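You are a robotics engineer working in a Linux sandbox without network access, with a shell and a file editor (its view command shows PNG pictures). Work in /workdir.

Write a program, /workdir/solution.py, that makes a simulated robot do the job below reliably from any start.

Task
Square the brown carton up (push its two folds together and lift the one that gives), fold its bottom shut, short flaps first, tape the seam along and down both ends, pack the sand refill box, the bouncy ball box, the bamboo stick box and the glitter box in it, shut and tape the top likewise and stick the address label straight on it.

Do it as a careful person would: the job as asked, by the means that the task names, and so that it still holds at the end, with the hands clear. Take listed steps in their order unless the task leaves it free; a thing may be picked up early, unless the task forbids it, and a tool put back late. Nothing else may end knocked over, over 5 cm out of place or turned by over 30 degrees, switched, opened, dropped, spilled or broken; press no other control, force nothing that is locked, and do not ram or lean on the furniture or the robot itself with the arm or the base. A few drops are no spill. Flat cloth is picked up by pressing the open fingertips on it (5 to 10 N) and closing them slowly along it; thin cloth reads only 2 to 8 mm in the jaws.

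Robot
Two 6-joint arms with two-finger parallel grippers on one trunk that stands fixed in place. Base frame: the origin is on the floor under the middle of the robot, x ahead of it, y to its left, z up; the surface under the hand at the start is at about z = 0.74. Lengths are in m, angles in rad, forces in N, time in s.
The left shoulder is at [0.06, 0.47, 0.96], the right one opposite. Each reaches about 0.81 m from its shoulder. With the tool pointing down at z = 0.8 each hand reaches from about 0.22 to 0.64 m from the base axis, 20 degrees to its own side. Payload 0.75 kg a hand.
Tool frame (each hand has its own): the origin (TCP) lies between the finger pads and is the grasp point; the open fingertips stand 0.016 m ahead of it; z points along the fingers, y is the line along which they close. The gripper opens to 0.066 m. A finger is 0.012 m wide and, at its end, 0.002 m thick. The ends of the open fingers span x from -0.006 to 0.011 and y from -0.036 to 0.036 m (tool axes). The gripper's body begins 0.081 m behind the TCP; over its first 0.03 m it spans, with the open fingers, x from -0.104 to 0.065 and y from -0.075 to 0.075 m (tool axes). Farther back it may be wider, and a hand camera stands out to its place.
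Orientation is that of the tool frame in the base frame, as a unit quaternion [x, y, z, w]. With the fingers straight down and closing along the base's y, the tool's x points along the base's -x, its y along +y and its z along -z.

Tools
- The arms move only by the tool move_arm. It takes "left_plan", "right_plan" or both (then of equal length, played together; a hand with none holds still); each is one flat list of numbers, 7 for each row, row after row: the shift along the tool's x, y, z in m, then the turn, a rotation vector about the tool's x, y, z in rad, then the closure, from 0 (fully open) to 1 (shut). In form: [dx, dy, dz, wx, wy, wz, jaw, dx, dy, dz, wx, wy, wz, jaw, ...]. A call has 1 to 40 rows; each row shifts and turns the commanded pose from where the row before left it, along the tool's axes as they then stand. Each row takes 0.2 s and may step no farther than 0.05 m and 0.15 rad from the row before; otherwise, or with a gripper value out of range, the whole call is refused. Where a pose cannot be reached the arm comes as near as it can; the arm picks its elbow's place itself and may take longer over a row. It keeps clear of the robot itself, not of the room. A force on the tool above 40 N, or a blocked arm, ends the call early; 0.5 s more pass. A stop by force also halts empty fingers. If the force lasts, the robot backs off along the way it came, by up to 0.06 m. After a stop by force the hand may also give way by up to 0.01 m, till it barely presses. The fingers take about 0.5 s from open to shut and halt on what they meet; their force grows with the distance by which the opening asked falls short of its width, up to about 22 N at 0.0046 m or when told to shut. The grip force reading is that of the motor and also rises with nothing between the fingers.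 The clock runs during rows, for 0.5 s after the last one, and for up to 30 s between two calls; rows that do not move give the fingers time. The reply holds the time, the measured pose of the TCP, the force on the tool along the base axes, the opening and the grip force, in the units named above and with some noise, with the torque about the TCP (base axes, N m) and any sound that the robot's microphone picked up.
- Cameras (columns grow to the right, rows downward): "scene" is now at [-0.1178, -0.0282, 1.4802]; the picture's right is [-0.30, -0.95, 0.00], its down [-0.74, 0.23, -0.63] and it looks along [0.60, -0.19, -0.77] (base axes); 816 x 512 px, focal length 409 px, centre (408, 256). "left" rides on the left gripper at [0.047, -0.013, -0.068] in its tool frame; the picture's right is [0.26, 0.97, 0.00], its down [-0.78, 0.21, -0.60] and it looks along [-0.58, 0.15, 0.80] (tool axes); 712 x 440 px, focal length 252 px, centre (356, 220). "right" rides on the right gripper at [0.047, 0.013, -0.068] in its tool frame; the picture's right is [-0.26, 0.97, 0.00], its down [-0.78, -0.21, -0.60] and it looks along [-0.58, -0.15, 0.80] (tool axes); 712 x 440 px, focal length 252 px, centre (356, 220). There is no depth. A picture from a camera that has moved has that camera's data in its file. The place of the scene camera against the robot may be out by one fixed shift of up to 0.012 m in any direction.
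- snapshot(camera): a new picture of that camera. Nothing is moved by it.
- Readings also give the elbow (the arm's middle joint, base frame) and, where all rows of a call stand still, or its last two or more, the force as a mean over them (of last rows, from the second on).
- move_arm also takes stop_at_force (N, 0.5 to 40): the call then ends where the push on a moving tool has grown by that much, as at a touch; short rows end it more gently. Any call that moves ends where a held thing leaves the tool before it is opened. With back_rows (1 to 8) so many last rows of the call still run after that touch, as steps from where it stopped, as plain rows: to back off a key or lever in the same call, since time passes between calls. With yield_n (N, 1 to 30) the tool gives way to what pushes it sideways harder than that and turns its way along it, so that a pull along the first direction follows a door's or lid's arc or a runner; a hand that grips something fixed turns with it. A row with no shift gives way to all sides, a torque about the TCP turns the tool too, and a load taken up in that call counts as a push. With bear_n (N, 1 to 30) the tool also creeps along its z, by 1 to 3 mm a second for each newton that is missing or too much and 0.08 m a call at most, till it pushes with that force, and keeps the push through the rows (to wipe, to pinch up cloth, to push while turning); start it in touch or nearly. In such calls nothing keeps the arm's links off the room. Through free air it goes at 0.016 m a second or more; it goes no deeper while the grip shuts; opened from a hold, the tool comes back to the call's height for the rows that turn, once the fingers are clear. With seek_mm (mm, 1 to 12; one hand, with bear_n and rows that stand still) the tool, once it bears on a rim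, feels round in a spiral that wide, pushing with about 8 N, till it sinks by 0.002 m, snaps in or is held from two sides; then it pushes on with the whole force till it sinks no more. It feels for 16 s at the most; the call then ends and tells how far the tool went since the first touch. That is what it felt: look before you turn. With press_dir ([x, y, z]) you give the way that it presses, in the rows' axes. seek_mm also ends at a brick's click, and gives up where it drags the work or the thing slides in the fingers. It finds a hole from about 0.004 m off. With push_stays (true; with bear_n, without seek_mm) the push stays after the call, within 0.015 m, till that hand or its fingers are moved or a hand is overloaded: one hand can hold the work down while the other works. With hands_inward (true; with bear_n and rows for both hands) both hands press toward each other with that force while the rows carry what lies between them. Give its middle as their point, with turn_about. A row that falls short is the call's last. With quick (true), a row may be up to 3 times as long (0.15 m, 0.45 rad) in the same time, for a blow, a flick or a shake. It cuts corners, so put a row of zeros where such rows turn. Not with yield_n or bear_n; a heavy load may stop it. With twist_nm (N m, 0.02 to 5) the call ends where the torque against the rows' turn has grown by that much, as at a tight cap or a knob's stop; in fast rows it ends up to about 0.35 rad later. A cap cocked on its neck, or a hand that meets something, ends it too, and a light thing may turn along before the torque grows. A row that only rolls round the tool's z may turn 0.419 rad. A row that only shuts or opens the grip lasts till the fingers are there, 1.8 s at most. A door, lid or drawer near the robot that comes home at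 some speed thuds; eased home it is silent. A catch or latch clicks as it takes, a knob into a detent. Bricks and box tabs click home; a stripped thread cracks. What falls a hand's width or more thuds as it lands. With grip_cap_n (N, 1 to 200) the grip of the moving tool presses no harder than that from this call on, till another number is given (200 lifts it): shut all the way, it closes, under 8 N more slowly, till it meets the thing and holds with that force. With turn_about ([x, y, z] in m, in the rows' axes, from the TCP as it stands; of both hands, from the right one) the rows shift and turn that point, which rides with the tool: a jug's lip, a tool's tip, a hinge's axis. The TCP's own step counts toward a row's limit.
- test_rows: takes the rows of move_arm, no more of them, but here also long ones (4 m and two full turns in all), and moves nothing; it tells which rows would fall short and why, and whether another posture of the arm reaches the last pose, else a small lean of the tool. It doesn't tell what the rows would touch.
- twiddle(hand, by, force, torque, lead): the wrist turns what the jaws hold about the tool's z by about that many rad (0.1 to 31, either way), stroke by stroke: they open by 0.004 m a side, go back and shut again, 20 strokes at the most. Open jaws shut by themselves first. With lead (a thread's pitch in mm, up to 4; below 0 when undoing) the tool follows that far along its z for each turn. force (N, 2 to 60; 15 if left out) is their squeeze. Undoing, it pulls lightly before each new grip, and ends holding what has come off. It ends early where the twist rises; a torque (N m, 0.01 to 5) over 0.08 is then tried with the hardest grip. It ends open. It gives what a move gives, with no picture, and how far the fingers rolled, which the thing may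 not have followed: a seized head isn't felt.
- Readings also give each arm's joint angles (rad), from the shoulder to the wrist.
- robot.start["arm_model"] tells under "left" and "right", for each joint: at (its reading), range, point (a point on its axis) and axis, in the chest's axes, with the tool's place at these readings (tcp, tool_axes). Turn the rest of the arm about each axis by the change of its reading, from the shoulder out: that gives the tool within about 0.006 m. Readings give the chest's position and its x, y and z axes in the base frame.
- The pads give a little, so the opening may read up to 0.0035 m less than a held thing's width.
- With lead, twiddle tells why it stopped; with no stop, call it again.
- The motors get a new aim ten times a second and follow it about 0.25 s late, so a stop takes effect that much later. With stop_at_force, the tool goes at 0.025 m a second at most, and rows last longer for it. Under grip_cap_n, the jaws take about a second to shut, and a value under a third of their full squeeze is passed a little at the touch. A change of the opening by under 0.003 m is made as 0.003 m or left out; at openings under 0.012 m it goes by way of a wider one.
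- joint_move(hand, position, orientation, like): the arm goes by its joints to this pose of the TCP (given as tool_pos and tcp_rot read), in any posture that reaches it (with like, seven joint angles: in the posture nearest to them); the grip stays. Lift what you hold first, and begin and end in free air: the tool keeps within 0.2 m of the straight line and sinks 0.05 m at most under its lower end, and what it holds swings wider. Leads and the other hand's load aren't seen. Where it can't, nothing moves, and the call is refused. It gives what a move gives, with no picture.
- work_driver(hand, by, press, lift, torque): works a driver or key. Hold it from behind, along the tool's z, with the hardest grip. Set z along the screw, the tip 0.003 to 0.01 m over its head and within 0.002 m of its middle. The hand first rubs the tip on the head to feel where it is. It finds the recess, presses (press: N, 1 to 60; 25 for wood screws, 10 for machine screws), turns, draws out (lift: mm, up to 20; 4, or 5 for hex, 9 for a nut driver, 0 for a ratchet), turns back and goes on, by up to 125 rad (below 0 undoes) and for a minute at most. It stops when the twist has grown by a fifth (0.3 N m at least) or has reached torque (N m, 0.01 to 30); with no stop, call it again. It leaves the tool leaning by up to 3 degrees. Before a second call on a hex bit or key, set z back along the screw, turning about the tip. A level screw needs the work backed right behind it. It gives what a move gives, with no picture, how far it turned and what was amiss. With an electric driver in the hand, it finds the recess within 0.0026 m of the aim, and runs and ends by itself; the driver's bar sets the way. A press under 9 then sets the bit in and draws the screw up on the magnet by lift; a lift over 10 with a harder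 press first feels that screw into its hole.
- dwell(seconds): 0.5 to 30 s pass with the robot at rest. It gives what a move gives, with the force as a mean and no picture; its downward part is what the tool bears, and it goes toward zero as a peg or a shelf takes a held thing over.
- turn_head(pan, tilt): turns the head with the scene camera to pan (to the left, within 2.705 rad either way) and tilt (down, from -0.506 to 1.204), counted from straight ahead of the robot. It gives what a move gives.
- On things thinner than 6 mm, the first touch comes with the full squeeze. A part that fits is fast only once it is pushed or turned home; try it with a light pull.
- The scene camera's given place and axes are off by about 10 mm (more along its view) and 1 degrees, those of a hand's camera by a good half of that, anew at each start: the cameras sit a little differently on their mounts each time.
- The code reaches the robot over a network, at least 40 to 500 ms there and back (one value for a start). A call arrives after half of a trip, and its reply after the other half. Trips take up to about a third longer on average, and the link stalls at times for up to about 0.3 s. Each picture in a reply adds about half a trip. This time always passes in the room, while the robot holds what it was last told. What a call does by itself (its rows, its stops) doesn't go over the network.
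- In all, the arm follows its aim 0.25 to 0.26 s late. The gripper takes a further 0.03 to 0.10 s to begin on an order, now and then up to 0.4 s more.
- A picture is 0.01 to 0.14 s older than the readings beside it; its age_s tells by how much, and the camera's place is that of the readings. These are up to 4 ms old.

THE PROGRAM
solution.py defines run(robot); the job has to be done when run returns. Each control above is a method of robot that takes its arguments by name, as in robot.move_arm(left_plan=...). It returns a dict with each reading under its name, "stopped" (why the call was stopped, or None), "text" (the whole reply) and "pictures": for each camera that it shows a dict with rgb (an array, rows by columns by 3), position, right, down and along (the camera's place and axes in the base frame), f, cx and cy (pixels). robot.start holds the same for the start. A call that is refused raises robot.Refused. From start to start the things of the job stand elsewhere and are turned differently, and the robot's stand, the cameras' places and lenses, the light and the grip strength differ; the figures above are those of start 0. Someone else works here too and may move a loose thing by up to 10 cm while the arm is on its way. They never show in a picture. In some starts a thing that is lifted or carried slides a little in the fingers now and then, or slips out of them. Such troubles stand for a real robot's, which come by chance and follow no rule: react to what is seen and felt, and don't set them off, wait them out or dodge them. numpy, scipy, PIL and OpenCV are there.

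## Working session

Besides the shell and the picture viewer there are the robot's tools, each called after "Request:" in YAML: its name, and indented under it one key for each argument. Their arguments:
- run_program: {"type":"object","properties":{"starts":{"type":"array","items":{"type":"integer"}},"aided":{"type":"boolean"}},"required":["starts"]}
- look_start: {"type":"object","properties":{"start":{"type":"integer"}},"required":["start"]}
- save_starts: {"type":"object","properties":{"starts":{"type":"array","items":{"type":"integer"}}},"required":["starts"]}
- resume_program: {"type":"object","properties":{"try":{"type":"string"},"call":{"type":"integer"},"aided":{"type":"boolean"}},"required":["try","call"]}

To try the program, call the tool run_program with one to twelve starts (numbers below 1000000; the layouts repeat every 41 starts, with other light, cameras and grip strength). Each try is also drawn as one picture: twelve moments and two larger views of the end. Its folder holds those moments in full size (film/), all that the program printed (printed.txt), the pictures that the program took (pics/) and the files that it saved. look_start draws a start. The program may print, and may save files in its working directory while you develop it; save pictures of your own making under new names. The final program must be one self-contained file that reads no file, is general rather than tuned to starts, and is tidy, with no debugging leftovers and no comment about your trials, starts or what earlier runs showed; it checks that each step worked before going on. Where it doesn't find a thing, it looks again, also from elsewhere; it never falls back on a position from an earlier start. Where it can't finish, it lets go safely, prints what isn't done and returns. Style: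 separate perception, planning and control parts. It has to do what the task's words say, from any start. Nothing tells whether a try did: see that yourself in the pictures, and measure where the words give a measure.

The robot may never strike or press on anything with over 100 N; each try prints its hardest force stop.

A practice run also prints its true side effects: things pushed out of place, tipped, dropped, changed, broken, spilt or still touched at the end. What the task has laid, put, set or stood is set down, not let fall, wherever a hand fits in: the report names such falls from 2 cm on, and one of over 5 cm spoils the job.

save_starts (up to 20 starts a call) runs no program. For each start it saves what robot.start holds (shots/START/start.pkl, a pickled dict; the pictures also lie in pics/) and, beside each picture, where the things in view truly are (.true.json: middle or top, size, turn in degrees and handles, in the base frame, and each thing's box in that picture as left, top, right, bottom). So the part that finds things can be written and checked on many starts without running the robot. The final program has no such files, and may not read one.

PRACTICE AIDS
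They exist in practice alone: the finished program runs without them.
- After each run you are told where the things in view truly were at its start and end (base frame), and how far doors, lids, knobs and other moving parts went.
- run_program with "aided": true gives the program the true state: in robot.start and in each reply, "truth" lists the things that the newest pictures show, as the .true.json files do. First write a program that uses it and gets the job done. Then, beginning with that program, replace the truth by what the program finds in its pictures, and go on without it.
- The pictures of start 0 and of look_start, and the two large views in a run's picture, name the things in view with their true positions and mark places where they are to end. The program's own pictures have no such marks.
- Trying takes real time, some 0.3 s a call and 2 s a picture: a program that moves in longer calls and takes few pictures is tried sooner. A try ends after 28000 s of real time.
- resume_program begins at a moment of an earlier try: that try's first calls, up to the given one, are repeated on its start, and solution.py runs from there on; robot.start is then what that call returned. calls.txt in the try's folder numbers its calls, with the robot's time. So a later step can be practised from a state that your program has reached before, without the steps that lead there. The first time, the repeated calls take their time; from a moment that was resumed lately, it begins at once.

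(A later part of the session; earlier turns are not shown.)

```bash
cd /workdir && sed -n 1,300p src/see.py
```

```text
# ---------------------------------------------------- perception: pictures

COLOURS = {"card": (-60, 26, 0.17), "tape": (-60, 20, 0.56), "red": (-12, 20, 0.3), "blue": (135, 35, 0.2),
           "green": (-138, 42, 0.11), "purple": (52, 32, 0.17), "table": (-130, 36, 0.09)}  # hue, its tolerance, least saturation
BOX_COLOURS = {SAND: "red", BALL: "blue", BAMBOO: "green", GLITTER: "purple"}
CALIBRATION = {"left": slice(0, 12), "right": slice(12, 24), "scene": slice(24, 30)}  # joint offsets, then the camera's mount
CALIBRATION_SPREAD = np.r_[np.tile(np.repeat((0.015, 0.05, 0.004, 0.01), 3), 2), np.repeat((0.013, 0.018), 3)]
FINGER = np.array([[x, y, z] for z, xs, ys in ((0.019, (-0.009, 0.013), (-0.003, 0.006)), (-0.045, (-0.024, 0.024), (-0.003, 0.03)))
                   for x in xs for y in ys])
FINGER_ROOT = np.array(list(product((-0.045, 0.02), (0.0, 0.055), (-0.045, -0.066))))
HAND_CAMERA, HAND_CAMERA_AXIS = vec(0.047, 0, -0.068), vec(-0.59, 0, 0.81)
STAND_EDGE = np.array(list(product((0.125, 0.191), (-0.7, 0.7), (STAND - 0.01, STAND + 0.003))))


def ramp(v, width):
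    return np.clip(v / width + 0.5, 0, 1)


def twist(v):
    return pose(v[:3], turn(v[3:]))


def sample(image, uv):
    uv = np.asarray(uv, np.float32) - 0.5
    return cv2.remap(image, uv[..., 0], uv[..., 1], cv2.INTER_LINEAR, borderMode=cv2.BORDER_REPLICATE)


class View:
    """A picture, where it was taken from, and what the robot hides in it."""

    def __init__(self, camera, reading, calibration, loads):
        picture = reading["pictures"][camera]
        self.camera, self.f, self.centre = camera, picture["f"], vec(picture["cx"], picture["cy"])
        self.given = pose(picture["position"], axes(picture["along"], picture["down"]))
        self.joints = {hand: joints_of(reading, hand) for hand in HANDS}
        self.openings = {hand: reading[hand + "_opening"] for hand in HANDS}
        self.rgb = cv2.GaussianBlur(np.asarray(picture["rgb"], np.float32), (0, 0), 0.7)
        red, green, blue = np.moveaxis(np.log(self.rgb + 8), 2, 0)
        self.hue, self.saturation = deg(np.arctan2(blue - green, red - green)), np.hypot(blue - green, red - green)
        self.brightness, self.masks, self.loads = self.rgb.max(axis=2), {}, loads
        self.calibrate(calibration)

    def placed(self, calibration):
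        """The way from the base frame into the camera's."""
        own = calibration[CALIBRATION[self.camera]]
        T = self.given @ twist(own[-6:])
        if self.camera in HANDS:
            q = self.joints[self.camera]
            T = forward(self.camera, q + own[:6]) @ inv(forward(self.camera, q)) @ T
        return inv(T)

    def calibrate(self, calibration):
        self.inward = self.placed(calibration)
        self.blind = self.painted(apply(self.inward, [STAND_EDGE] if self.camera == "scene" else np.zeros((0, 8, 3))))
        for hand in HANDS:
            q = self.joints[hand] + calibration[CALIBRATION[hand]][:6]
            T, elbow, wrist, _ = chain(hand, q)
            fingers = [(part + (0, self.openings[hand] / 2, 0)) * (1, s, 1) for s in (1, -1) for part in (FINGER, FINGER_ROOT)]
            self.blind |= self.painted(apply(self.inward @ T, fingers))
            if hand != self.camera:
                links = [[*(a + (b - a) * s), 0.04] for a, b in ((wrist, elbow), (elbow, SHOULDER[hand])) for s in np.linspace(0, 1, 9)]
                balls = np.vstack([arm_balls(hand, q, self.loads[hand])[7:], links])
                self.blind |= self.painted(apply(self.inward, balls[:, None, :3] + CORNERS * (0.85 * balls[:, 3] + 0.004)[:, None, None]))
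        self.blind[[0, -1]] = self.blind[:, [0, -1]] = 1

    def pixels(self, points):
        """Pixels of points in the camera's frame."""
        return self.centre + self.f * points[..., :2] / np.maximum(points[..., 2:], 0.004)

    def on_plane(self, uv, z):
        """The point at height z that is seen at a pixel."""
        T = inv(self.inward)
        ray = T[:3, :3] @ (*((uv - self.centre) / self.f), 1)
        return T[:3, 3] + ray * (z - T[2, 3]) / ray[2]

    def painted(self, parts, shrink=1):
        """A mask of convex parts that are given in the camera's frame."""
        mask = np.zeros([n // shrink for n in self.hue.shape], np.uint8)
        parts = parts[parts[..., 2].max(axis=1) > 0.01]
        for corners in np.clip((self.pixels(parts) / shrink - 0.5) * 8, -1e5, 1e5).astype(np.int32):
            cv2.fillConvexPoly(mask, cv2.convexHull(corners), 1, shift=3)
        return mask

    def mask(self, colour):
        """How surely each pixel belongs to a thing of the colour."""
        if colour not in self.masks:
            if colour == "white":
                mask = ramp(0.15 - self.saturation, 0.08) * ramp(self.brightness - 135, 50)
            else:
                hue, tolerance, least = COLOURS[colour]
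                mask = ramp(tolerance - np.abs(wrap(self.hue - hue, 360)), 10) * ramp(self.saturation - least, 0.08)
            if colour == "green":
                greenness = -self.saturation * np.cos(rad(self.hue))
                pale = mask * (greenness < 0.25)
                table = (cv2.blur(greenness * pale, (45, 45)) + 0.003) / (cv2.blur(pale, (45, 45)) + 0.02)
                mask *= ramp(greenness - table - 0.075, 0.05)
            if colour == "table":
                mask *= 1 - self.mask("green")
            elif colour == "card":
                mask = np.maximum(mask, ramp(self.rgb[..., 0] - 250, 6) * ramp(self.saturation - 0.03, 0.04))
            elif colour in BOX_COLOURS.values():
                mask = np.maximum(mask, 0.8 * self.filled(mask, 25 if colour == "green" else 5))
            self.masks[colour] = mask.astype(np.float32)
        return self.masks[colour]

    @staticmethod
    def filled(mask, bridge):
        """The patches of a mask, joined over gaps of so many pixels, together with the print that they enclose."""
        solid = cv2.morphologyEx((mask > 0.5).astype(np.uint8), cv2.MORPH_OPEN, np.ones((2, 2))) if bridge > 5 else mask > 0.5
        closed = cv2.morphologyEx(solid.astype(np.uint8), cv2.MORPH_CLOSE, np.ones((bridge, bridge)))
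        hulls = np.zeros_like(closed)
        for contour in cv2.findContours(closed, cv2.RETR_EXTERNAL, cv2.CHAIN_APPROX_SIMPLE)[0]:
            hull = cv2.convexHull(contour)
            if cv2.contourArea(contour) > 0.2 * cv2.contourArea(hull) > 5:
                cv2.fillConvexPoly(hulls, hull, 1)
        return cv2.erode(hulls, np.ones((3, 3)))

    def overlap(self, shapes):
        """How well the shapes (colour, parts) cover pixels of their colours, in pixels."""
        total = 0.0
        for colour, parts in shapes:
            if (colour, 2) not in self.masks:
                worth = (1.25 * self.mask(colour) - 0.25 - 0.75 * self.mask("table")) * (1 - self.blind)
                self.masks[colour, 2] = cv2.resize(worth, None, fx=0.5, fy=0.5, interpolation=cv2.INTER_AREA)
            covered = self.painted(apply(self.inward, parts), 2)
            total += 4 * cv2.mean(self.masks[colour, 2], covered)[0] * cv2.countNonZero(covered)
        return total

    def blobs(self, colour):
        """The middles of the largest patches of a colour."""
        mask = cv2.morphologyEx(((self.mask(colour) > 0.5) & (self.blind == 0)).astype(np.uint8), cv2.MORPH_CLOSE, np.ones((5, 5)))
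        if colour == "card":
            mask = cv2.morphologyEx(mask, cv2.MORPH_OPEN, np.ones((17, 17)))
        _, _, stats, middles = cv2.connectedComponentsWithStats(mask)
        return [middles[i] + 0.5 for i in 1 + np.argsort(-stats[1:, cv2.CC_STAT_AREA]) if stats[i, cv2.CC_STAT_AREA] > 30]


# ------------------------------------------------ perception: fitting shapes

class Outline:
    """Points on the visible outline of convex parts (in the camera's frame), and the picture's edges near them."""

    def __init__(self, view, colour, parts, spacing=0.006, only=None):
        self.view, self.colour = view, colour
        i, j = np.triu_indices(parts.shape[1], 1)
        planes = np.cross(parts[:, i], parts[:, j])
        planes /= np.linalg.norm(planes, axis=2, keepdims=True) + 1e-12
        sides = planes @ parts.transpose(0, 2, 1)
        facing = (sides.max(axis=2) < 1e-7).astype(int) - (sides.min(axis=2) > -1e-7)
        part, edge = np.nonzero(facing if only is None else facing * (np.arange(len(parts)) == only)[:, None])
        counts = np.round(np.linalg.norm(parts[part, i[edge]] - parts[part, j[edge]], axis=1) / spacing - 0.2).astype(int)
        share = np.concatenate([np.zeros(0)] + [(np.arange(n) + 0.5) / n for n in counts])
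        part, edge = np.repeat(part, counts), np.repeat(edge, counts)
        self.part, self.ends, self.share = part, (i[edge], j[edge]), share[:, None]
        outward, points = planes[part, edge] * facing[part, edge, None], self.points(parts)
        uv, (rows, columns) = view.pixels(points), view.blind.shape
        seen = (points[:, 2] > 0.03) & (view.blind[np.clip(uv[:, 1], 0, rows - 1).astype(int), np.clip(uv[:, 0], 0, columns - 1).astype(int)] == 0)
        behind = np.full(len(part), np.inf)
        if len(parts) > 1:
            behind = self.depth_behind(parts, points + outward * (0.002 + 1.5 * points[:, 2:] / view.f))
        keep = seen & (behind > 0.012)
        self.part, self.ends, self.share = part[keep], (i[edge][keep], j[edge][keep]), self.share[keep]
        self.uv, self.depth, self.outer = uv[keep], points[keep, 2], np.isinf(behind[keep])
        self.normal = outward[keep, :2] / np.linalg.norm(outward[keep, :2], axis=1, keepdims=True)

    def points(self, parts):
        return parts[..., self.part, self.ends[0], :] * (1 - self.share) + parts[..., self.part, self.ends[1], :] * self.share

    @staticmethod
    def depth_behind(slabs, points):
        """How far behind each point its line of sight first meets one of the slabs."""
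        into = np.linalg.inv((slabs[:, [4, 2, 1]] - slabs[:, :1]) / 2)
        origin, ray = -slabs.mean(axis=1, keepdims=True) @ into, points @ into + 1e-12
        a, b = (-1 - origin) / ray, (1 - origin) / ray
        enter, leave = np.minimum(a, b).max(axis=2), np.maximum(a, b).min(axis=2)
        return (np.where((enter < leave) & (leave > 0), enter, np.inf).min(axis=0) - 1) * np.linalg.norm(points, axis=1)

    def match(self, reach):
        """For each point: how many pixels farther out the best edge within reach lies, and how clear it is (0 to 1)."""
        view, reach = self.view, int(reach)
        if len(self.uv) == 0:
            return np.zeros(0), np.zeros(0)
        across = np.arange(-reach - 4, reach + 5)
        lines = self.uv[:, None] + across[:, None] * self.normal[:, None]
        beside = (self.normal[:, ::-1] * (1.5, -1.5))[:, None]
        rgb, own, table = (sum(sample(image, lines + k * beside) for k in (-1, 0, 1)) / 3
                           for image in (view.rgb, view.mask(self.colour), view.mask("table")))
        step = np.linalg.norm(rgb[:, 2:] - rgb[:, :-2], axis=2) / (rgb[:, 1:-1].mean(axis=2) + 60)
        inside, outside = np.maximum(own[:, :-8], own[:, 2:-6]), np.minimum(own[:, 6:-2], own[:, 8:])
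        change = inside * (1 - outside) * (0.5 + 0.5 * table[:, 6:-2]) * (1 - table[:, 2:-6])
        clear = (1 - np.exp(-step[:, 3:-3] / 0.15)) * np.where(self.outer[:, None], change, 0.6)
        clear *= (sample(view.blind, lines)[:, 4:-4] == 0) & (step[:, 3:-3] >= np.maximum(step[:, 2:-4], step[:, 4:-2]))
        best, rows = np.argmax(clear * np.exp(-0.7 * (across[4:-4] / reach) ** 2), axis=1), np.arange(len(lines))
        a, b, c = (step[rows, best + k] for k in (2, 3, 4))
        return best - reach + np.clip(0.5 * (c - a) / np.maximum(2 * b - a - c, 1e-6), -0.5, 0.5), clear[rows, best]

    def agreement(self, within=0.002):
        """For each point: whether a clear edge lies on it."""
        offset, clear = self.match(4 + 1000 * within)
        return (clear > 0.12) & (np.abs(offset) < 1 + within * self.view.f / self.depth)


def refine(sights, x, spread, reaches):
    """Fit the numbers x to the pictures' edges. `sights(x)` lists (view, colour, parts in the camera's frame)."""
    free, first, x = np.nonzero(spread)[0], np.array(x, float), np.array(x, float)
    for reach in reaches:
        tries = [sights(x)] + [sights(x + 0.01 * spread * (np.arange(len(x)) == i)) for i in free]
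        rows = []
        for k, sight in enumerate(tries[0]):
            outline, view = Outline(*sight), sight[0]
            offset, clear = outline.match(reach * (0.5 if view.camera == "scene" else 1) + 1)
            moved = ((view.pixels(outline.points(np.array([t[k][2] for t in tries[1:]]))) - outline.uv) * outline.normal).sum(axis=2)
            noise = np.hypot(0.6, np.where(outline.outer, 0.001, 0.003) * view.f / outline.depth)
            rows.append(np.column_stack([100 * moved.T / noise[:, None], offset / noise, 0.1 * reach / noise, clear * (clear > 0.1)]))
        rows = np.vstack(rows)
        J, miss, slack, clear = rows[:, :-3], *rows[:, -3:].T
        change, prior = np.zeros(len(free)), (x - first)[free] / spread[free]
        for soft in (4, 2, 1, 1):
            weight = 0.15 * clear / (1 + ((miss - J @ change) / (soft * (1 + slack))) ** 2)
            change = np.linalg.solve(J.T @ (weight[:, None] * J) + np.eye(len(free)), J.T @ (weight * miss) - prior)
        x[free] += change * spread[free]
    return x


def climb(score, x, step):
    """A nearby x with a higher score."""
    x, step, best, halvings = np.array(x, float), np.array(step, float), score(x), 0
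    for _ in range(16):
        before = best
        for i, sign in product(np.nonzero(step)[0], (1, -1)):
            y = x + sign * step * (np.arange(len(x)) == i)
            best, x = max((best, x), (score(y), y), key=lambda k: k[0])
        if best == before:
            step, halvings = step / 2, halvings + 1
            if halvings == 3:
                break
    return x


class Model:
    """A thing that is built from a few numbers; for a thing that lies loose the first three are its x, y and yaw."""

    def __init__(self, build, shapes_of, x, spread):
        self.build, self.shapes_of, self.x, self.spread = build, shapes_of, np.array(x, float), np.array(spread, float)

    def thing(self):
        return self.build(self.x)

    def shapes(self, x):
        return self.shapes_of(self.build(x))

    def sights(self, views, x):
        shapes = self.shapes(x)
        return [(view, colour, apply(view.inward, parts)) for view in views for colour, parts in shapes]

    def fit(self, views, reaches=(24, 12, 6, 4)):
        self.x = refine(partial(self.sights, views), self.x, self.spread, reaches)
        return self

    def support(self, views):
        """The share of the outline that the pictures bear out; low where little of it is in view."""
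        outlines = [Outline(*sight) for sight in self.sights(views, self.x)]
        agree = np.concatenate([outline.agreement()[outline.outer] for outline in outlines])
        return agree.sum() / (len(agree) + 6)

    def merit(self, views):
        """The support, and half as much again where the thing's colours fill its outline."""
        shapes = self.shapes(self.x)
        area = sum((view.painted(apply(view.inward, parts)) > view.blind).sum() for view in views for _, parts in shapes)
        return self.support(views) + 0.5 * sum(view.overlap(shapes) for view in views) / (area + 50)

    def search(self, views, places, yaws):
        """Take the place and yaw at which the thing best covers its colours."""
        def score(x):
            shapes = self.shapes(x)
            return sum(view.overlap(shapes) * (1 if view.camera == "scene" else 0.1) for view in views)

        seeds = sorted((np.r_[place[:2], yaw, self.x[3:]] for place in places for yaw in yaws), key=score)[-2:]
        step = np.r_[0.012, 0.012, 0.12, np.zeros(len(self.x) - 3)]
        step[3:4] = 0.5 * self.spread[3:4]
        self.x = max((climb(score, seed, step) for seed in seeds), key=score)
        return self

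    def scan(self, views, index, values, part):
        """Take the value of one number at which most of a part's outline meets edges."""
        def score(value):
            x = np.where(np.arange(len(self.x)) == index, value, self.x)
            outlines = [Outline(*sight, only=part) for sight in self.sights(views, x)]
            return sum((outline.agreement(0.005) - 0.5).sum() for outline in outlines)

        self.x[index] = max(values, key=lambda v: score(v) - ((v - self.x[index]) / self.spread[index]) ** 2)


def prism(middle, radius, *heights):
    return np.array([[[*(middle[:2] + radius * vec(np.cos(a), np.sin(a))), z]
                      for z in heights for a in np.linspace(0, 2 * np.pi, 24, endpoint=False)]])
```

```bash
cd /workdir && sed -n 300,580p src/see.py
```

```text
ROLL = vec(0.129, 0.0272, 0)
GUN_SHAPES = [("red", CORNERS[None] * (0.0636, 0.0095, 0.015) + (0.005, 0.001, 0)), ("red", prism(ROLL, 0.038, 0.024)),
              ("tape", prism(ROLL, 0.053, -0.025, 0.024))]
PLACE_SPREAD = (0.03, 0.03, 0.3)


def numbers(frame):
    return [frame[0, 3], frame[1, 3], yaw_of(frame)]


def gun_shapes(frame):
    return [(colour, apply(frame, parts)) for colour, parts in GUN_SHAPES]


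def gun_model(frame):
    return Model(lambda x: level(x[0], x[1], GUN_Z, x[2]) @ pose(-ROLL), gun_shapes, numbers(frame @ pose(ROLL)), PLACE_SPREAD)


def held_gun_model(frame):
    """The gun as it may have slid and turned in the fingers."""
    return Model(lambda x: frame @ pose(GUN_PINCH) @ twist(x) @ pose(-GUN_PINCH), gun_shapes, np.zeros(6),
                 (0.005, 0.001, 0.004, 0.015, 0.1, 0.015))


def label_model(frame):
    corners = CORNERS[None, ::2] * LABEL_HALF
    return Model(lambda x: level(x[0], x[1], frame[2, 3], wrap(x[2], np.pi)), lambda T: [("white", apply(T, corners))],
                 numbers(frame), PLACE_SPREAD)


def box_model(name, box):
    return Model(lambda x: Box(level(x[0], x[1], box.frame[2, 3], x[2]), box.size),
                 lambda b: [(BOX_COLOURS[name], b.corners()[None])], numbers(box.frame), PLACE_SPREAD)


def carton_model(carton, skew_spread=0.04, flap_spread=4):
    def lying(x):
        return Carton.lying_on(level(x[0], x[1], TABLE, x[2]) @ pose(WIDE * np.cos(x[3]) * EY), x[3])

    def standing(x):
        return Carton(level(x[0], x[1], carton.frame[2, 3], x[2]), x[3], [x[4:], carton.flaps[1]])

    def shapes(c):
        return [("card", c.panels())]

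    if carton.lies():
        return Model(lying, shapes, [*carton.frame[:2, 3], yaw_of(carton.ground()), carton.skew], (*PLACE_SPREAD, skew_spread))
    return Model(standing, shapes, [*numbers(carton.frame), carton.skew, *carton.flaps[0]],
                 np.r_[PLACE_SPREAD, skew_spread, np.ones(4) * flap_spread])


def found(views, model_for, colour, z, yaws, most=4, within=lambda place: True):
    """The best fit of a thing to any patch of its colour in the robot's reach, as (merit, model)."""
    best, places = (-np.inf, None), []
    for place in (view.on_plane(uv, z) for view in views for uv in view.blobs(colour)[:3 * most]):
        if -0.15 < place[0] < 0.74 and -0.74 < place[1] < 0.45 and within(place) and all(np.linalg.norm(place - p) > 0.03 for p in places):
            places.append(place)
    for place in places[:most]:
        model = model_for().search(views, [place], yaws).fit(views, (10, 6, 4))
        best = max(best, (model.merit(views), model), key=lambda k: k[0])
    return best


def slot_darkness(view, ground):
    """How dark the flat carton is where the slots between its upper flaps should be."""
    x, y = np.meshgrid(np.r_[np.linspace(-0.11, -0.06, 8), np.linspace(0.06, 0.11, 8)], np.linspace(-0.052, -0.028, 25))
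    uv = view.pixels(apply(view.inward @ ground, np.dstack([x, y, np.full(x.shape, 0.01)])))
    shade, seen = sample(view.brightness, uv), sample(view.blind, uv).max(axis=0) == 0
    return (1 - shade.min(axis=0) / np.median(shade, axis=0))[seen].sum() / (seen.sum() + 1)


def table_bounds(view):
    """The x of the table's near edge and of the foot of the leaflet, and the y of the table's left edge."""
    xs, ys = np.arange(0.18, 0.85, 0.003), np.arange(-0.6, 0.5, 0.003)
    x, y = np.meshgrid(xs, ys, indexing="ij")
    uv = view.pixels(apply(view.inward, np.dstack([x, y, np.full(x.shape, TABLE)])))
    table = cv2.morphologyEx((sample(view.mask("table"), uv) > 0.5).astype(np.uint8), cv2.MORPH_OPEN, np.ones((3, 3)))
    _, patches, stats, _ = cv2.connectedComponentsWithStats(table)
    if len(stats) < 2:
        raise Trouble("the table is not in sight")
    main = patches == 1 + np.argmax(stats[1:, cv2.CC_STAT_AREA])
    front, left = xs[np.argmax(main.sum(axis=1) > 25)], ys[::-1][np.argmax(main.sum(axis=0)[::-1] > 25)]
    ends = (table * x).max(axis=0)[(ys > left - 0.6) & (ys < left - 0.25)]
    return front, np.median(ends), left


def calibrated(views, models, calibration):
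    """Fit the calibration and the things' places to many pictures at once."""
    cuts = np.cumsum([len(calibration)] + [len(model.x) for model in models])[:-1]
    last = {}

    def remembered(key, function, x):
        if key not in last or not np.array_equal(last[key][0], x):
            last[key] = x, function()
        return last[key][1]

    def sights(x):
        own, *rest = np.split(x, cuts)
        shapes = [shape for model, y in zip(models, rest) for shape in remembered(model, partial(model.shapes, y), y)]
        inward = [remembered(view, partial(view.placed, own), own[CALIBRATION[view.camera]]) for view in views]
        return [(view, colour, apply(T, parts)) for view, T in zip(views, inward) for colour, parts in shapes]

    x = refine(sights, np.concatenate([calibration] + [model.x for model in models]),
               np.concatenate([CALIBRATION_SPREAD] + [model.spread for model in models]), (45, 30, 18, 10, 6, 4, 3))
    calibration, *rest = np.split(x, cuts)
    for model, y in zip(models, rest):
        model.x = y
    return calibration


# --------------------------------------------- perception: keeping up to date

HEAD_PAN, HEAD_TILT = -0.15, 1.0
FLAT = rad(2)


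def yaws_to(end, step):
    return rad(np.arange(0, end, step))


def find_flat_carton(views):
    flat = Carton.lying_on(pose(TABLE * EZ), FLAT)
    merit, model = found(views, partial(carton_model, flat, 0.005), "card", TABLE, yaws_to(180, 15))
    if model is not None:
        turned = model.x + np.pi * (np.arange(4) == 2)
        model.x = max((model.x, turned), key=lambda x: slot_darkness(views[0], model.build(x).ground()))
    return merit, model


def find_gun(views):
    return found(views, partial(gun_model, np.eye(4)), "tape", GUN_Z + 0.01, yaws_to(360, 20))


def find_label(views):
    merit, model = found(views, partial(label_model, pose(LABEL_Z * EZ)), "white", LABEL_Z, yaws_to(180, 20), 6,
                         lambda p: p[0] > 0.35 and p[1] > -0.3)
    return merit - 0.45, model


def find_box(views, name, floors=(TABLE,), tumbled=False):
    """A box on one of the floors; `tumbled` allows for any face being up."""
    a, b, c = BOX_SIZES[name]
    fits = [found(views, partial(box_model, name, Box(pose((z + size[2] / 2) * EZ), size)), BOX_COLOURS[name], z + 0.02,
                  yaws_to(180, 20), within=lambda p: (p[0] < 0.187) == (z == STAND))
            for z in floors for size in [(a, b, c), (a, c, b), (b, c, a)][:3 if tumbled else 1]]
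    return max(fits, key=lambda k: k[0])


class Eyes:
    """Takes the pictures and keeps the room's record of the things up to date."""

    SURE = 0.55

    def __init__(self, robot, rig, room):
        self.robot, self.rig, self.room = robot, rig, room
        self.calibration = np.zeros(len(CALIBRATION_SPREAD))

    def view(self, camera, hide_loads=True):
        reading = {**self.rig.reading, **self.robot.snapshot(camera=camera)}
        return View(camera, reading, self.calibration, {hand: self.rig.arms[hand].load if hide_loads else None for hand in HANDS})

    def views_of(self, point):
        """Pictures from the head, and from each hand that is near the point and faces it."""
        def faces(T):
            way = apply(inv(T), point) - HAND_CAMERA
            return np.linalg.norm(way) < 0.38 and unit(way) @ HAND_CAMERA_AXIS > 0.55

        return [self.view(camera) for camera in ["scene"] + [hand for hand in HANDS if faces(self.rig.pose(hand))]]

    def record(self, models):
        room, things = self.room, {name: model.thing() for name, model in models.items()}
        room.carton, room.gun, room.feeder = (things.get(name) for name in ("carton", "gun", "label"))
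        room.boxes = {name: things[name] for name in BOX_SIZES if name in things}

    def survey(self, stand_back):
        """Find all things, and calibrate the arms and cameras on them."""
        finders = {"carton": find_flat_carton, "gun": find_gun, "label": find_label,
                   **{name: partial(find_box, name=name) for name in BOX_SIZES}}
        missing = list(finders)
        for attempt, pan in enumerate((0, 0, 0.15, -0.15)):
            self.robot.turn_head(pan=HEAD_PAN + pan, tilt=HEAD_TILT)
            stand_back()
            first = self.view("scene")
            self.room.table_front, self.room.leaflet_front, self.room.table_left = table_bounds(first)
            fits = {name: find([first]) for name, find in finders.items()}
            models = {name: model for name, (merit, model) in fits.items() if merit > 0.65}
            if "carton" not in models:
                continue
            self.record(models)
            views = self.hand_views(stand_back, 6 + attempt)
            views.insert(0, self.view("scene"))
            if any(model.support(views[:1]) < 0.5 * model.support([first]) for model in models.values()):
                continue
            calibration = calibrated(views, list(models.values()), self.calibration)
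            for view in views:
                view.calibrate(calibration)
            models = {name: models[name] if name in models and models[name].support(views) > self.SURE else find(views)[1]
                      for name, find in finders.items()}
            missing = [name for name, model in models.items() if model is None or model.support(views) < 0.45]
            if not missing:
                self.calibration = calibration
                for hand in HANDS:
                    self.rig.set_offset(hand, calibration[CALIBRATION[hand]][:6])
                self.room.table_front, self.room.leaflet_front, self.room.table_left = table_bounds(views[0])
                return self.record(models)
        raise Trouble(f"the {' and the '.join(missing)} cannot be found")

    def hand_views(self, stand_back, count):
        rig, views = self.rig, []
        blocks = np.vstack([self.room.blocks(), [block(np.eye(4), (0.18, -1, 0), (1.2, 0.5, 0.785))]])
        for hand in HANDS:
            for q in survey_postures(hand, self.room.carton.frame[:3, 3], blocks, rig.arms[hand].aim, count):
                with suppress(Trouble):
                    rig.travel(blocks, **{hand: q})
                views.append(self.view(hand))
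            stand_back()
        return views

    def followed(self, name, views, models, find):
        """The model that fits best where it was expected; failing that, the thing is searched for afresh."""
        model = max((model.fit(views) for model in models), key=lambda m: m.merit(views))
        if model.support(views) < self.SURE:
            model = max([model] + [m for m in find(views)[1:] if m is not None], key=lambda m: m.merit(views))
        if model.support(views) < 0.3:
            raise Trouble(f"the {name} is not in sight")
        return model

    def carton(self, skews=(), flaps=(), others=()):
        """The carton. It may have been opened to one of the skews, have had the listed flaps folded, or be one of the others."""
        old = self.room.carton
        guesses = [Carton.lying_on(old.ground(), rad(skew)) for skew in skews] or [old, *others]
        views, spread = self.views_of(old.frame[:3, 3]), 0.1 if skews else 0.04

        def search(views):
            places = [shifted(old.frame, (x, y, 0))[:3, 3] for x, y in product(np.linspace(-0.1, 0.1, 5), repeat=2)]
            models = [carton_model(guess, spread) for guess in guesses]
            return [None] + [m.search(views[:1], places, m.x[2] + vec(-0.5, 0, 0.5)).fit(views) for m in models]

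        model = self.followed("carton", views, [carton_model(guess, spread) for guess in guesses], search)
        for k in flaps:
            model.scan(views, 4 + k, np.arange(-42, 100, 6), 3 * k + 1)
        self.room.carton = model.fit(views, (6, 4)).thing()
        return self.room.carton

    def box(self, name):
        old = self.room.boxes[name]
        find = partial(find_box, name=name, floors=(TABLE, STAND), tumbled=True)
        self.room.boxes[name] = box = self.followed(name, self.views_of(old.frame[:3, 3]), [box_model(name, old)], find).thing()
        if box.frame[:3, 0] @ old.frame[:3, 0] < 0:
            box.frame = box.frame @ level(0, 0, 0, np.pi)
        return box

    def gun(self):
        self.room.gun = self.followed("tape gun", self.views_of(apply(self.room.gun, ROLL)), [gun_model(self.room.gun)], find_gun).thing()
        return self.room.gun

    def grip_on_gun(self, grip):
        """The tool's pose in the frame of the gun that it holds."""
        tool, views = self.rig.pose("right"), [self.view(camera, False) for camera in ("right", "scene")]
        views[0].blind[1:-1, 1:-1] = 0
        return inv(held_gun_model(tool @ inv(grip)).fit(views, (40, 24, 12, 8, 4, 4)).thing()) @ tool

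    def feeder(self):
        old = self.room.feeder
        self.room.feeder = self.followed("label", self.views_of(old[:3, 3]), [label_model(old)], find_label).thing()
        return self.room.feeder

    def label_on(self, rim):
        """The label's frame in that of the carton's top, or None if it does not lie there."""
        views, top = self.views_of(rim[:3, 3]), lifted(rim, BOARD)
        places = [apply(top, (x, y, 0)) for x, y in product((-0.03, 0, 0.03), (-0.02, 0.02))]
        model = label_model(top).search(views[:1], places, yaw_of(top) + vec(-0.3, 0, 0.3)).fit(views, (10, 6, 4))
        return inv(rim) @ model.thing() if model.merit(views) > 0.7 else None

    def shows(self, name, box):
        """Whether the box's colour is seen on its top face."""
        top = box.corners()[None, 1::2]
        return any((view.mask(BOX_COLOURS[name]) * view.painted(apply(view.inward, top)) * (1 - view.blind)).sum()
                   > 0.00025 * (view.f / np.linalg.norm(apply(view.inward, top[0, 0]))) ** 2 for view in self.views_of(top[0, 0]))
```

```bash
cd /workdir && cat src/dev.py; cat mk.sh lg.sh ed.py; cat /tmp/x62.py
```

```text
# ================================================================ development only
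import os, json, pickle, signal, threading, builtins, time, traceback
np.set_printoptions(precision=3, suppress=True, linewidth=200)
MOCK = 'MOCK' in os.environ; STEP = [0]
CFG = dict(resume=None, stop=None, watch=3000, truth=False, rescue=False, verbose=(), keep=False, extra=False)
def print(*a, **k):
    if MOCK: builtins.print(*a, **k)
    else:
        with open('log.txt', 'a') as f: builtins.print(*a, **k, file=f)
import sys, types
if __name__ != 'solution':
    _m = sys.modules['solution'] = types.ModuleType('solution')
    for _k, _v in list(globals().items()):
        if isinstance(_v, type) and _v.__module__ == __name__: _v.__module__ = 'solution'; setattr(_m, _k, _v)
def watchdog(seconds):
    def bark(*a): raise SystemError('watchdog')
    signal.signal(signal.SIGALRM, bark); signal.alarm(int(seconds))
    t = threading.Timer(seconds + 30, lambda: os._exit(3)); t.daemon = True; t.start()
OFFS = {12: ((16,-1,-12,-50,15,25), (-14,0,-7,31,20,4)), 21: ((11,-9,5,-67,-28,-71), (8,-13,26,13,-66,30)), 24: ((-9,8,-17,41,20,-82), (-13,-4,1,24,4,24))}
def which(robot):
    p = vec(*robot.start['left_tool_pos'])
    for n in range(200):
        f = f'/workdir/shots/{n}/start.pkl'
        if os.path.exists(f) and np.linalg.norm(pickle.load(open(f, 'rb'))['left_tool_pos'] - p) < 0.002: return n
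def mm(v): return '[' + ' '.join('%.0f' % x for x in np.ravel(v) * 1000) + ']'
def nn(v): return '[' + ' '.join('%.0f' % x for x in np.ravel(v)) + ']'
def describe(c):
    F = c.frame
    return 'at%s yaw%.0f up%.2f th%.0f fl%s%s' % (mm(F[:3, 3]), deg(yaw_of(F)), F[2, 2], deg(c.skew), nn(c.flaps[0]), '' if np.abs(c.flaps[1]).max() < 4 or c.flaps[1].min() > 86 else nn(c.flaps[1]))
WALLS = ('left', 'front', 'right', 'back')
def true_carton(things, flipped=False, skew=None, flaps=None):
    D = {t['name']: t for t in things if t['name'].startswith('brown carton') and 'inside' not in t['name']}
    th = [t['now'] if 'back' not in k else 180 - t['now'] for k, t in D.items() if k.endswith('wall')]
    th = rad(th[0]) if th else skew
    fl = np.zeros((2, 4)) if flaps is None else np.array(flaps)
    if flipped: fl = fl[::-1][:, [0, 3, 2, 1]]
    names = []
    for k, w in enumerate(WALLS):
        names.append('brown carton' + ('' if w == 'front' else f' {w} wall'))
        for e, end in enumerate(('bottom', 'top')):
            names.append(f'brown carton {w} {end} flap')
            if names[-1] in D: fl[e, k] = D[names[-1]]['now']
    M = Carton(np.eye(4), th, fl).panels().mean(axis=1)
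    P = np.array([m for m, n in zip(M, names) if n in D]); Q = np.array([D[n]['centre'] for n in names if n in D])
    if len(P) < 3: return None
    R = Rotation.align_vectors(Q - Q.mean(0), P - P.mean(0))[0].as_matrix(); F = pose(Q.mean(0) - R @ P.mean(0), R)
    if F[2, 2] < -0.5: F, fl = F @ pose(R=rot_x(np.pi)), fl[::-1][:, [0, 3, 2, 1]]
    return Carton(F, th, fl)
def true_box(t):
    F = level(*t['centre'], rad(t['yaw'] + 90)); return Box(F, BOX_SIZES[t['name']])
def true_gun(t): return level(*t['handles'][0], rad(t['yaw']))
def true_label(t):
    yaw = wrap(rad(t['yaw'] + 90), np.pi); return level(*t['centre'], yaw)
class Spy:
    def __init__(s, robot): s.r, s.n, s.start, s.Refused, s.t, s.pics = robot, 0, robot.start, robot.Refused, robot.start.get('t', 0), 0
    def __getattr__(s, k):
        def call(**kw):
            s.n += 1
            o = getattr(s.r, k)(**kw); s.last = o; s.t = o.get('t', s.t); s.pics += k == 'snapshot'
            if k == 'snapshot' and not MOCK:
                pic = o['pictures'][kw['camera']]; job = s.job
                rec = dict(camera=kw['camera'], n=s.n, step=s.step, tag=[f.name for f in traceback.extract_stack()][-7:-1], reading={a: b for a, b in {**job.rig.reading, **o}.items() if a not in ('pictures', 'text')}, loads={h: job.rig.arms[h].load for h in HANDS}, pic={a: b for a, b in pic.items() if a != 'rgb'},
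                           room=job.room.__dict__, offsets={h: job.rig.arms[h].offset for h in HANDS}, jpg=cv2.imencode('.png', np.asarray(pic['rgb']))[1] if CFG['keep'] else None)
                with open('looks.pkl', 'ab') as f: pickle.dump(rec, f)
            for l in o.get('text', '').split('\n'):
                if 'heard' in l and not MOCK: print('   t%.1f' % s.t, l)
            if 'out of reach' in o.get('text', ''): print('   t%.1f' % s.t, [l[:200] for l in o['text'].split('\n') if 'out of reach' in l])
            if o.get('stopped'): print('   t%.1f STOP' % s.t, o['stopped'][:110])
            return o
        return call
def hands(rig):
    return ' '.join('%s%se%sF%so%.0f' % (h[0], mm(apply(rig.pose(h), (0, 0, TIP))), mm(rig.pose(h)[:3, 3] - rig.aim(h)[:3, 3]), nn(rig.force(h)), rig.opening(h) * 1000) for h in HANDS)
def BOUNDS(n): return pickle.load(open('/workdir/v/bounds.pkl', 'rb'))[n]
class TruthEyes:
    def __init__(s, robot, rig, room): s.robot, s.rig, s.room, s.seen, s.flipped = robot, rig, room, {}, False
    def snap(s, c='scene'):
        o = s.robot.snapshot(camera=c); s.now = o.get('truth') or []; s.seen.update({t['name']: t for t in s.now}); return s.now
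    def survey(s, stand_back):
        n = which(s.robot); room = s.room
        if not MOCK and CFG['stop'] != 1:
            for h, o in zip(HANDS, OFFS[n]): s.rig.set_offset(h, vec(*o) / 1000)
        s.seen = {t['name']: t for c in ('scene', 'left', 'right') for t in json.load(open(f'/workdir/shots/{n}/pics/000_{c}.true.json'))['things']}
        room.carton = true_carton(s.seen.values()); room.boxes = {n: true_box(s.seen[n]) for n in BOX_SIZES if n in s.seen}
        room.feeder = true_label(s.seen['address label']); room.table_front, room.leaflet_front, room.table_left = BOUNDS(n)
        room.carton = Carton.lying_on(level(*room.carton.ground()[:2, 3], TABLE, yaw_of(room.carton.ground())), room.carton.skew)
        stand_back()
        if not MOCK: s.robot.turn_head(pan=-0.15, tilt=1.0); s.snap()
        room.gun = true_gun(s.seen['red tape gun']) if 'red tape gun' in s.seen else level(0.32 + 0.11 * (n * 7 % 10) / 10, min(-0.36 - 0.28 * (n * 3 % 7) / 6, room.carton.frame[1, 3] - 0.3), GUN_Z, rad(n * 17 % 45 - 22))
        if CFG['stop'] == 1:
            for h in HANDS:
                P = survey_postures(h, room.carton.frame[:3, 3], room.blocks(), s.rig.arms[h].aim)
                for q in P: s.rig.travel(room.blocks(), **{h: q}); s.snap(h)
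                stand_back()
            s.snap()
    def shows(s, *a): return True
    def label_on(s, rim): return np.eye(4)
    def carton(s, skews=(), flaps=(), others=()):
        old = s.room.carton
        if MOCK:
            if skews and skews[0] < 10: s.room.carton = Carton.lying_on(old.ground(), rad(30))
            return s.room.carton
        if CFG['extra']: s.snap('left'); s.snap('right')
        c = true_carton(s.snap(), old.frame[2, 3] < ON_BOTTOM + 0.02 and old.frame[2, 2] > 0.5, old.skew, old.flaps)
        print('t%.0f' % s.robot.t, 'carton', describe(c), hands(s.rig))
        if c.frame[2, 2] > 0.95: c.frame = level(*c.frame[:3, 3], yaw_of(c.frame))
        elif abs(c.frame[2, 2]) < 0.1: c = Carton.lying_on(level(*c.ground()[:2, 3], TABLE, yaw_of(c.ground())), c.skew)
        s.room.carton = c; return c
    def box(s, name, camera='scene'):
        old = s.room.boxes[name]
        if not MOCK and name in [t['name'] for t in s.snap(camera)]:
            b = true_box(s.seen[name])
            if gap(b.frame, old.frame)[1] > np.pi / 2: b.frame = b.frame @ level(0, 0, 0, np.pi)
            s.room.boxes[name] = b; print('t%.0f' % s.robot.t, name, mm(b.frame[:3, 3]), 'moved', mm(b.frame[:3, 3] - old.frame[:3, 3]), '%.0f' % deg(gap(b.frame, old.frame)[1]))
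        return s.room.boxes[name]
    def gun(s, camera='scene'):
        if not MOCK: s.snap(camera); s.room.gun = true_gun(s.seen['red tape gun'])
        return s.room.gun
    def feeder(s):
        if not MOCK: s.snap('left')
        return s.room.feeder
    def grip_on_gun(s, grip):
        if not MOCK:
            s.snap('right'); g = s.seen['red tape gun']; G = s.rig.pose('right') @ inv(GUN_GRIP)
            print('   gun in hand', mm(G[:3, :3].T @ (g['centre'] - apply(G, [0.0938, 0.0169, 0]))), mm(G[:3, :3].T @ (g['handles'][0] - G[:3, 3])))
        return grip
RealEyes = Eyes
def err(A, B, p=2 * np.pi): return mm((A - B)[:3, 3]) + '%.1f' % deg(wrap(yaw_of(A) - yaw_of(B), p))
class CheckedEyes(RealEyes):
    def view(s, camera, *a):
        v = RealEyes.view(s, camera, *a); t = s.robot.last.get('truth') or []
        s.now = {**getattr(s, 'now', {}), **{a['name']: a for a in t}}; s.cams = getattr(s, 'cams', '') + camera[0]; return v
    def followed(s, name, views, models, find):
        s.sup = -1; m = RealEyes.followed(s, name, views, models, find); s.sup = m.support(views); return m
    def fresh(s): s.now, s.cams, s.t0 = {}, '', time.process_time()
    def head(s): return 't%.0f %s %.1fs sup%.2f' % (s.robot.t, s.cams, time.process_time() - s.t0, s.sup)
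    def survey(s, sb):
        s.fresh(); RealEyes.survey(s, sb); r, T = s.room, s.now
        print('survey', s.cams, mm(s.calibration), mm([r.table_front, r.leaflet_front, r.table_left]), describe(r.carton))
        if T: print('  err', err(r.carton.ground(), true_carton(T.values()).ground()), *[err(A, f(T[k])) for k, A, f in (('red tape gun', r.gun, true_gun), ('address label', r.feeder, true_label)) if k in T], *[err(b.frame, true_box(T[k]).frame, np.pi) for k, b in r.boxes.items() if k in T])
    def shows(s, name, box):
        s.fresh(); r = RealEyes.shows(s, name, box); t = s.now.get(name)
        print('t%.0f' % s.robot.t, s.cams, name[:6], 'shows', r, t and mm(s.room.carton.frame[:3, :3].T @ (t['centre'] - box.frame[:3, 3])) + 'tilt %s' % t.get('tilt')); return r
    def label_on(s, rim):
        s.fresh(); r = RealEyes.label_on(s, rim); t = s.now.get('address label')
        print('t%.0f' % s.robot.t, s.cams, 'label on', r is not None and err(r, np.eye(4), np.pi), 'true', t and err(inv(rim) @ true_label(t), np.eye(4), np.pi) + ' tilt %s' % t.get('tilt')); return r
    def carton(s, skews=(), flaps=(), others=()):
        s.fresh(); old = s.room.carton; c = None
        try: c = RealEyes.carton(s, skews, flaps, others)
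        except Trouble:
            if not (s.now and CFG['rescue']): raise
        t = true_carton(s.now.values(), old.frame[2, 3] < ON_BOTTOM + 0.02 and old.frame[2, 2] > 0.5, old.skew, old.flaps) if s.now else None
        if t is None:
            if c is None: raise Trouble('lost')
            print(s.head(), 'carton', describe(c)); return c
        A, B = (k and (k.ground() if t.lies() else k.frame) for k in (c, t))
        bad = c is None or np.linalg.norm((A - B)[:2, 3]) > 0.014 or abs(wrap(yaw_of(A) - yaw_of(B))) > rad(5) or abs(c.skew - t.skew) > rad(7) or (len(flaps) and np.abs(c.flaps - t.flaps)[0, flaps].max() > 15)
        print(s.head(), 'carton', describe(t), 'err', c and err(A, B) + ' th%.0f ' % deg(c.skew - t.skew) + nn(c.flaps[0] - t.flaps[0]), 'BAD' * bool(bad))
        if bad and CFG['rescue']:
            if t.frame[2, 2] > 0.95: t.frame = level(*t.frame[:2, 3], old.frame[2, 3], yaw_of(t.frame))
            elif abs(t.frame[2, 2]) < 0.1: t = Carton.lying_on(level(*t.ground()[:2, 3], TABLE, yaw_of(t.ground())), t.skew)
            s.room.carton = c = t
        return c
    def box(s, name):
        s.fresh(); old = s.room.boxes[name]; b = RealEyes.box(s, name)
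        print(s.head(), name[:6], mm(b.frame[:3, 3]), 'moved', err(b.frame, old.frame), 'err', name in s.now and err(b.frame, true_box(s.now[name]).frame, np.pi)); return b
    def gun(s):
        s.fresh(); old = s.room.gun; g = RealEyes.gun(s); print(s.head(), 'gun moved', err(g, old), 'err', 'red tape gun' in s.now and err(g, true_gun(s.now['red tape gun']))); return g
    def feeder(s):
        s.fresh(); old = s.room.feeder; g = RealEyes.feeder(s); print(s.head(), 'label moved', err(g, old), 'err', 'address label' in s.now and err(g, true_label(s.now['address label']))); return g
    def grip_on_gun(s, grip):
        s.fresh(); new = RealEyes.grip_on_gun(s, grip); G = s.rig.pose('right') @ inv(new); g = s.now.get('red tape gun'); e = ''
        if g:
            c, h = G[:3, :3].T @ (g['centre'] - apply(G, [0.0938, 0.0169, 0])), G[:3, :3].T @ (g['handles'][0] - G[:3, 3])
            e = 'true tilt %.1f (world %d) roller off %s' % (deg(np.arctan2(new[0, 2], -new[2, 2]) + (h[2] - c[2]) / 0.0938), g['tilt'], mm(h + (c - h) * vec(0, 2.5, 2.5)))
        print('t%.0f' % s.robot.t, 'gun in hand: tilt %.1f at' % deg(np.arctan2(new[0, 2], -new[2, 2])), mm(new[:3, 3]), 'o%.0f f%.0f' % (1000 * s.rig.opening('right'), s.rig.reading['right_grasp_force']), e)
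        return new
_roll = Taping.roll
def _logged_roll(s, *keys, **k):
    r = _roll(s, *keys, **k)
    if not MOCK: print('t%.0f' % s.rig.robot.t, 'roll', mm(s.key[:2]), nn(s.key[2:]), 'at', mm(s.where()), 'trim', mm(s.trim), 'sh%.0f' % (s.shift * 1000), r)
    return r
Taping.roll = _logged_roll
_play = Rig.play
def _logged_play(s, *a, **k):
    r = _play(s, *a, **k)
    if s.verbose and not MOCK:
        extra = ''
        if s.verbose > 1:
            o = s.robot.snapshot(camera='scene'); c = true_carton(o['truth'], False, np.pi / 2); extra = describe(c) if c else ''
            if s.robot.step == 15: extra = [(t['centre'], t['yaw'], t['tilt'], t['size']) for t in o['truth'] if t['name'] == 'address label']
        print('  t%.1f' % s.robot.t, hands(s), extra)
    return r
Rig.play, Rig.verbose = _logged_play, 0
_choose = choose
def run(robot):
    global Eyes
    watchdog(CFG['watch']); t0 = time.time()
    Eyes = TruthEyes if CFG['truth'] else CheckedEyes
    robot = Spy(robot); job = robot.job = Job(robot); todo = job.steps(); first = 0; saved = {}
    if CFG['resume'] and not MOCK:
        for run_name in CFG['resume']:
            D = pickle.load(open(f'/workdir/runs/{run_name}/states.pkl', 'rb'))
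            miss = {i: abs(d['t'] - robot.t) + 100 * np.abs(d['q'] - joints_of(job.rig.reading, 'left')).max() for i, d in D.items()}
            first = min(miss, key=miss.get)
            if miss[first] < 3: break
        else: raise SystemError('no state')
        saved = {i: d for i, d in D.items() if i <= first}; d = pickle.loads(D[first]['state']); robot.n = D[first]['n'] + robot.n
        for h in HANDS: job.rig.arms[h].__dict__.update(d['arms'][h])
        job.room.__dict__.update(d['room']); job.__dict__.update(d['job']); job.eyes.__dict__.update(d['eyes'])
    for i, (name, step) in enumerate(todo):
        if i < first: continue
        keep = lambda o, *skip: {k: v for k, v in o.__dict__.items() if k not in ('robot', 'rig', 'room', 'eyes')}
        if not MOCK:
            saved[i] = dict(t=robot.t, n=robot.n, q=joints_of(job.rig.reading, 'left'), state=pickle.dumps(dict(arms={h: a.__dict__ for h, a in job.rig.arms.items()}, room=job.room.__dict__, job=keep(job), eyes=keep(job.eyes))))
            pickle.dump(saved, open('states.pkl', 'wb'))
        print('## %d %s: t%.0f call %d pics %d real %.0f' % (i, name, robot.t, robot.n, robot.pics, time.time() - t0))
        if CFG['stop'] is not None and i >= CFG['stop']: return
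        robot.step = STEP[0] = i; job.rig.verbose = dict(CFG['verbose']).get(i, 0)
        def logged():
            try: step()
            except job.troubles as why:
                print('!! TROUBLE t%.0f' % robot.t, name, why, [f'{f.name}:{f.lineno}' for f in traceback.extract_tb(why.__traceback__)][2:]); raise
        if job.attempt(logged): return
    print('## done t%.0f call %d real %.0f' % (robot.t, robot.n, time.time() - t0))
#!/bin/bash
# ./mk.sh final | ./mk.sh dev "resume=['049_start12'], stop=5"
cd /workdir; P="src/head.py src/kin.py src/world.py src/see.py src/plan.py src/ways.py src/ctl.py src/job.py"
if [ "$1" = final ]; then cat $P > solution.py; else cat $P src/dev.py $3 > solution.py; echo "CFG.update($2)" >> solution.py; fi
python3 -c "import solution"
#!/bin/bash
# ./lg.sh RUN FROMSTEP TOSTEP
awk -v a=$2 -v b=${3:-$2} '/^## [0-9]/{s=$2} s>=a && s<=b' runs/$1/log.txt | sed "s/'//g; s/ 0\.[0-9]s sup/ sup/; s/ up1.00//; s/carton at//; s/pics [0-9]* //; s/heard: //" | cut -c1-${4:-150}
def sub(f, a, b, n=1):
    s = open(f).read(); assert s.count(a) >= 1, (f, a[:60]); assert n != 1 or s.count(a) == 1, (f, a[:60], s.count(a)); open(f, 'w').write(s.replace(a, b))
def cut(f, a, b, new):
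    s = open(f).read(); i = s.index(a); j = s.index(b, i) if b else len(s); open(f, 'w').write(s[:i] + new + s[j:])
J, W, C, S, D, P, M = ('src/%s.py' % n for n in 'job ways ctl see dev plan world'.split())
def tips_on(rig, c):
    out = ''
    for h in HANDS:
        W_ = c.frame @ pose((SIDE[h] * LONG, 0, 0), rot_z(c.skew - np.pi / 2))
        out += ' %s%s%sF%s' % (h[0], *[mm(apply(inv(W_) @ rig.pose(h), (0, s * 0.034, TIP))) for s in (1, -1)], nn(W_[:3, :3].T @ rig.force(h)))
    return out
_go = Rig.go
def go(rig, left=None, right=None, **k):
    if MOCK or not isinstance(left, list) or len(left) < 9 or not k.get('persist'): return _go(rig, left, right, **k)
    for i in range(0, len(left), 4):
        c = true_carton(rig.robot.snapshot(camera='scene')['truth'], False, np.pi / 2); print('  ', i, describe(c)[:40], tips_on(rig, c))
        _go(rig, left[i:i + 4], right[i:i + 4], **k)
    c = true_carton(rig.robot.snapshot(camera='scene')['truth'], False, np.pi / 2); print('   end', describe(c)[:40], tips_on(rig, c))
Rig.go = go
_ci = Clamp.__init__
def ci(s, hand, way, height, *kind): s.kind = kind; _ci(s, hand, way, height, *kind)
Clamp.__init__ = ci
_rc = Job.reach_carton
def rc(s, *a):
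    r = _rc(s, *a); print('  keys', [getattr(k, 'kind', k) for k in r[1].values()]); return r
Job.reach_carton = rc
Job.attempt = lambda s, step: step()
```

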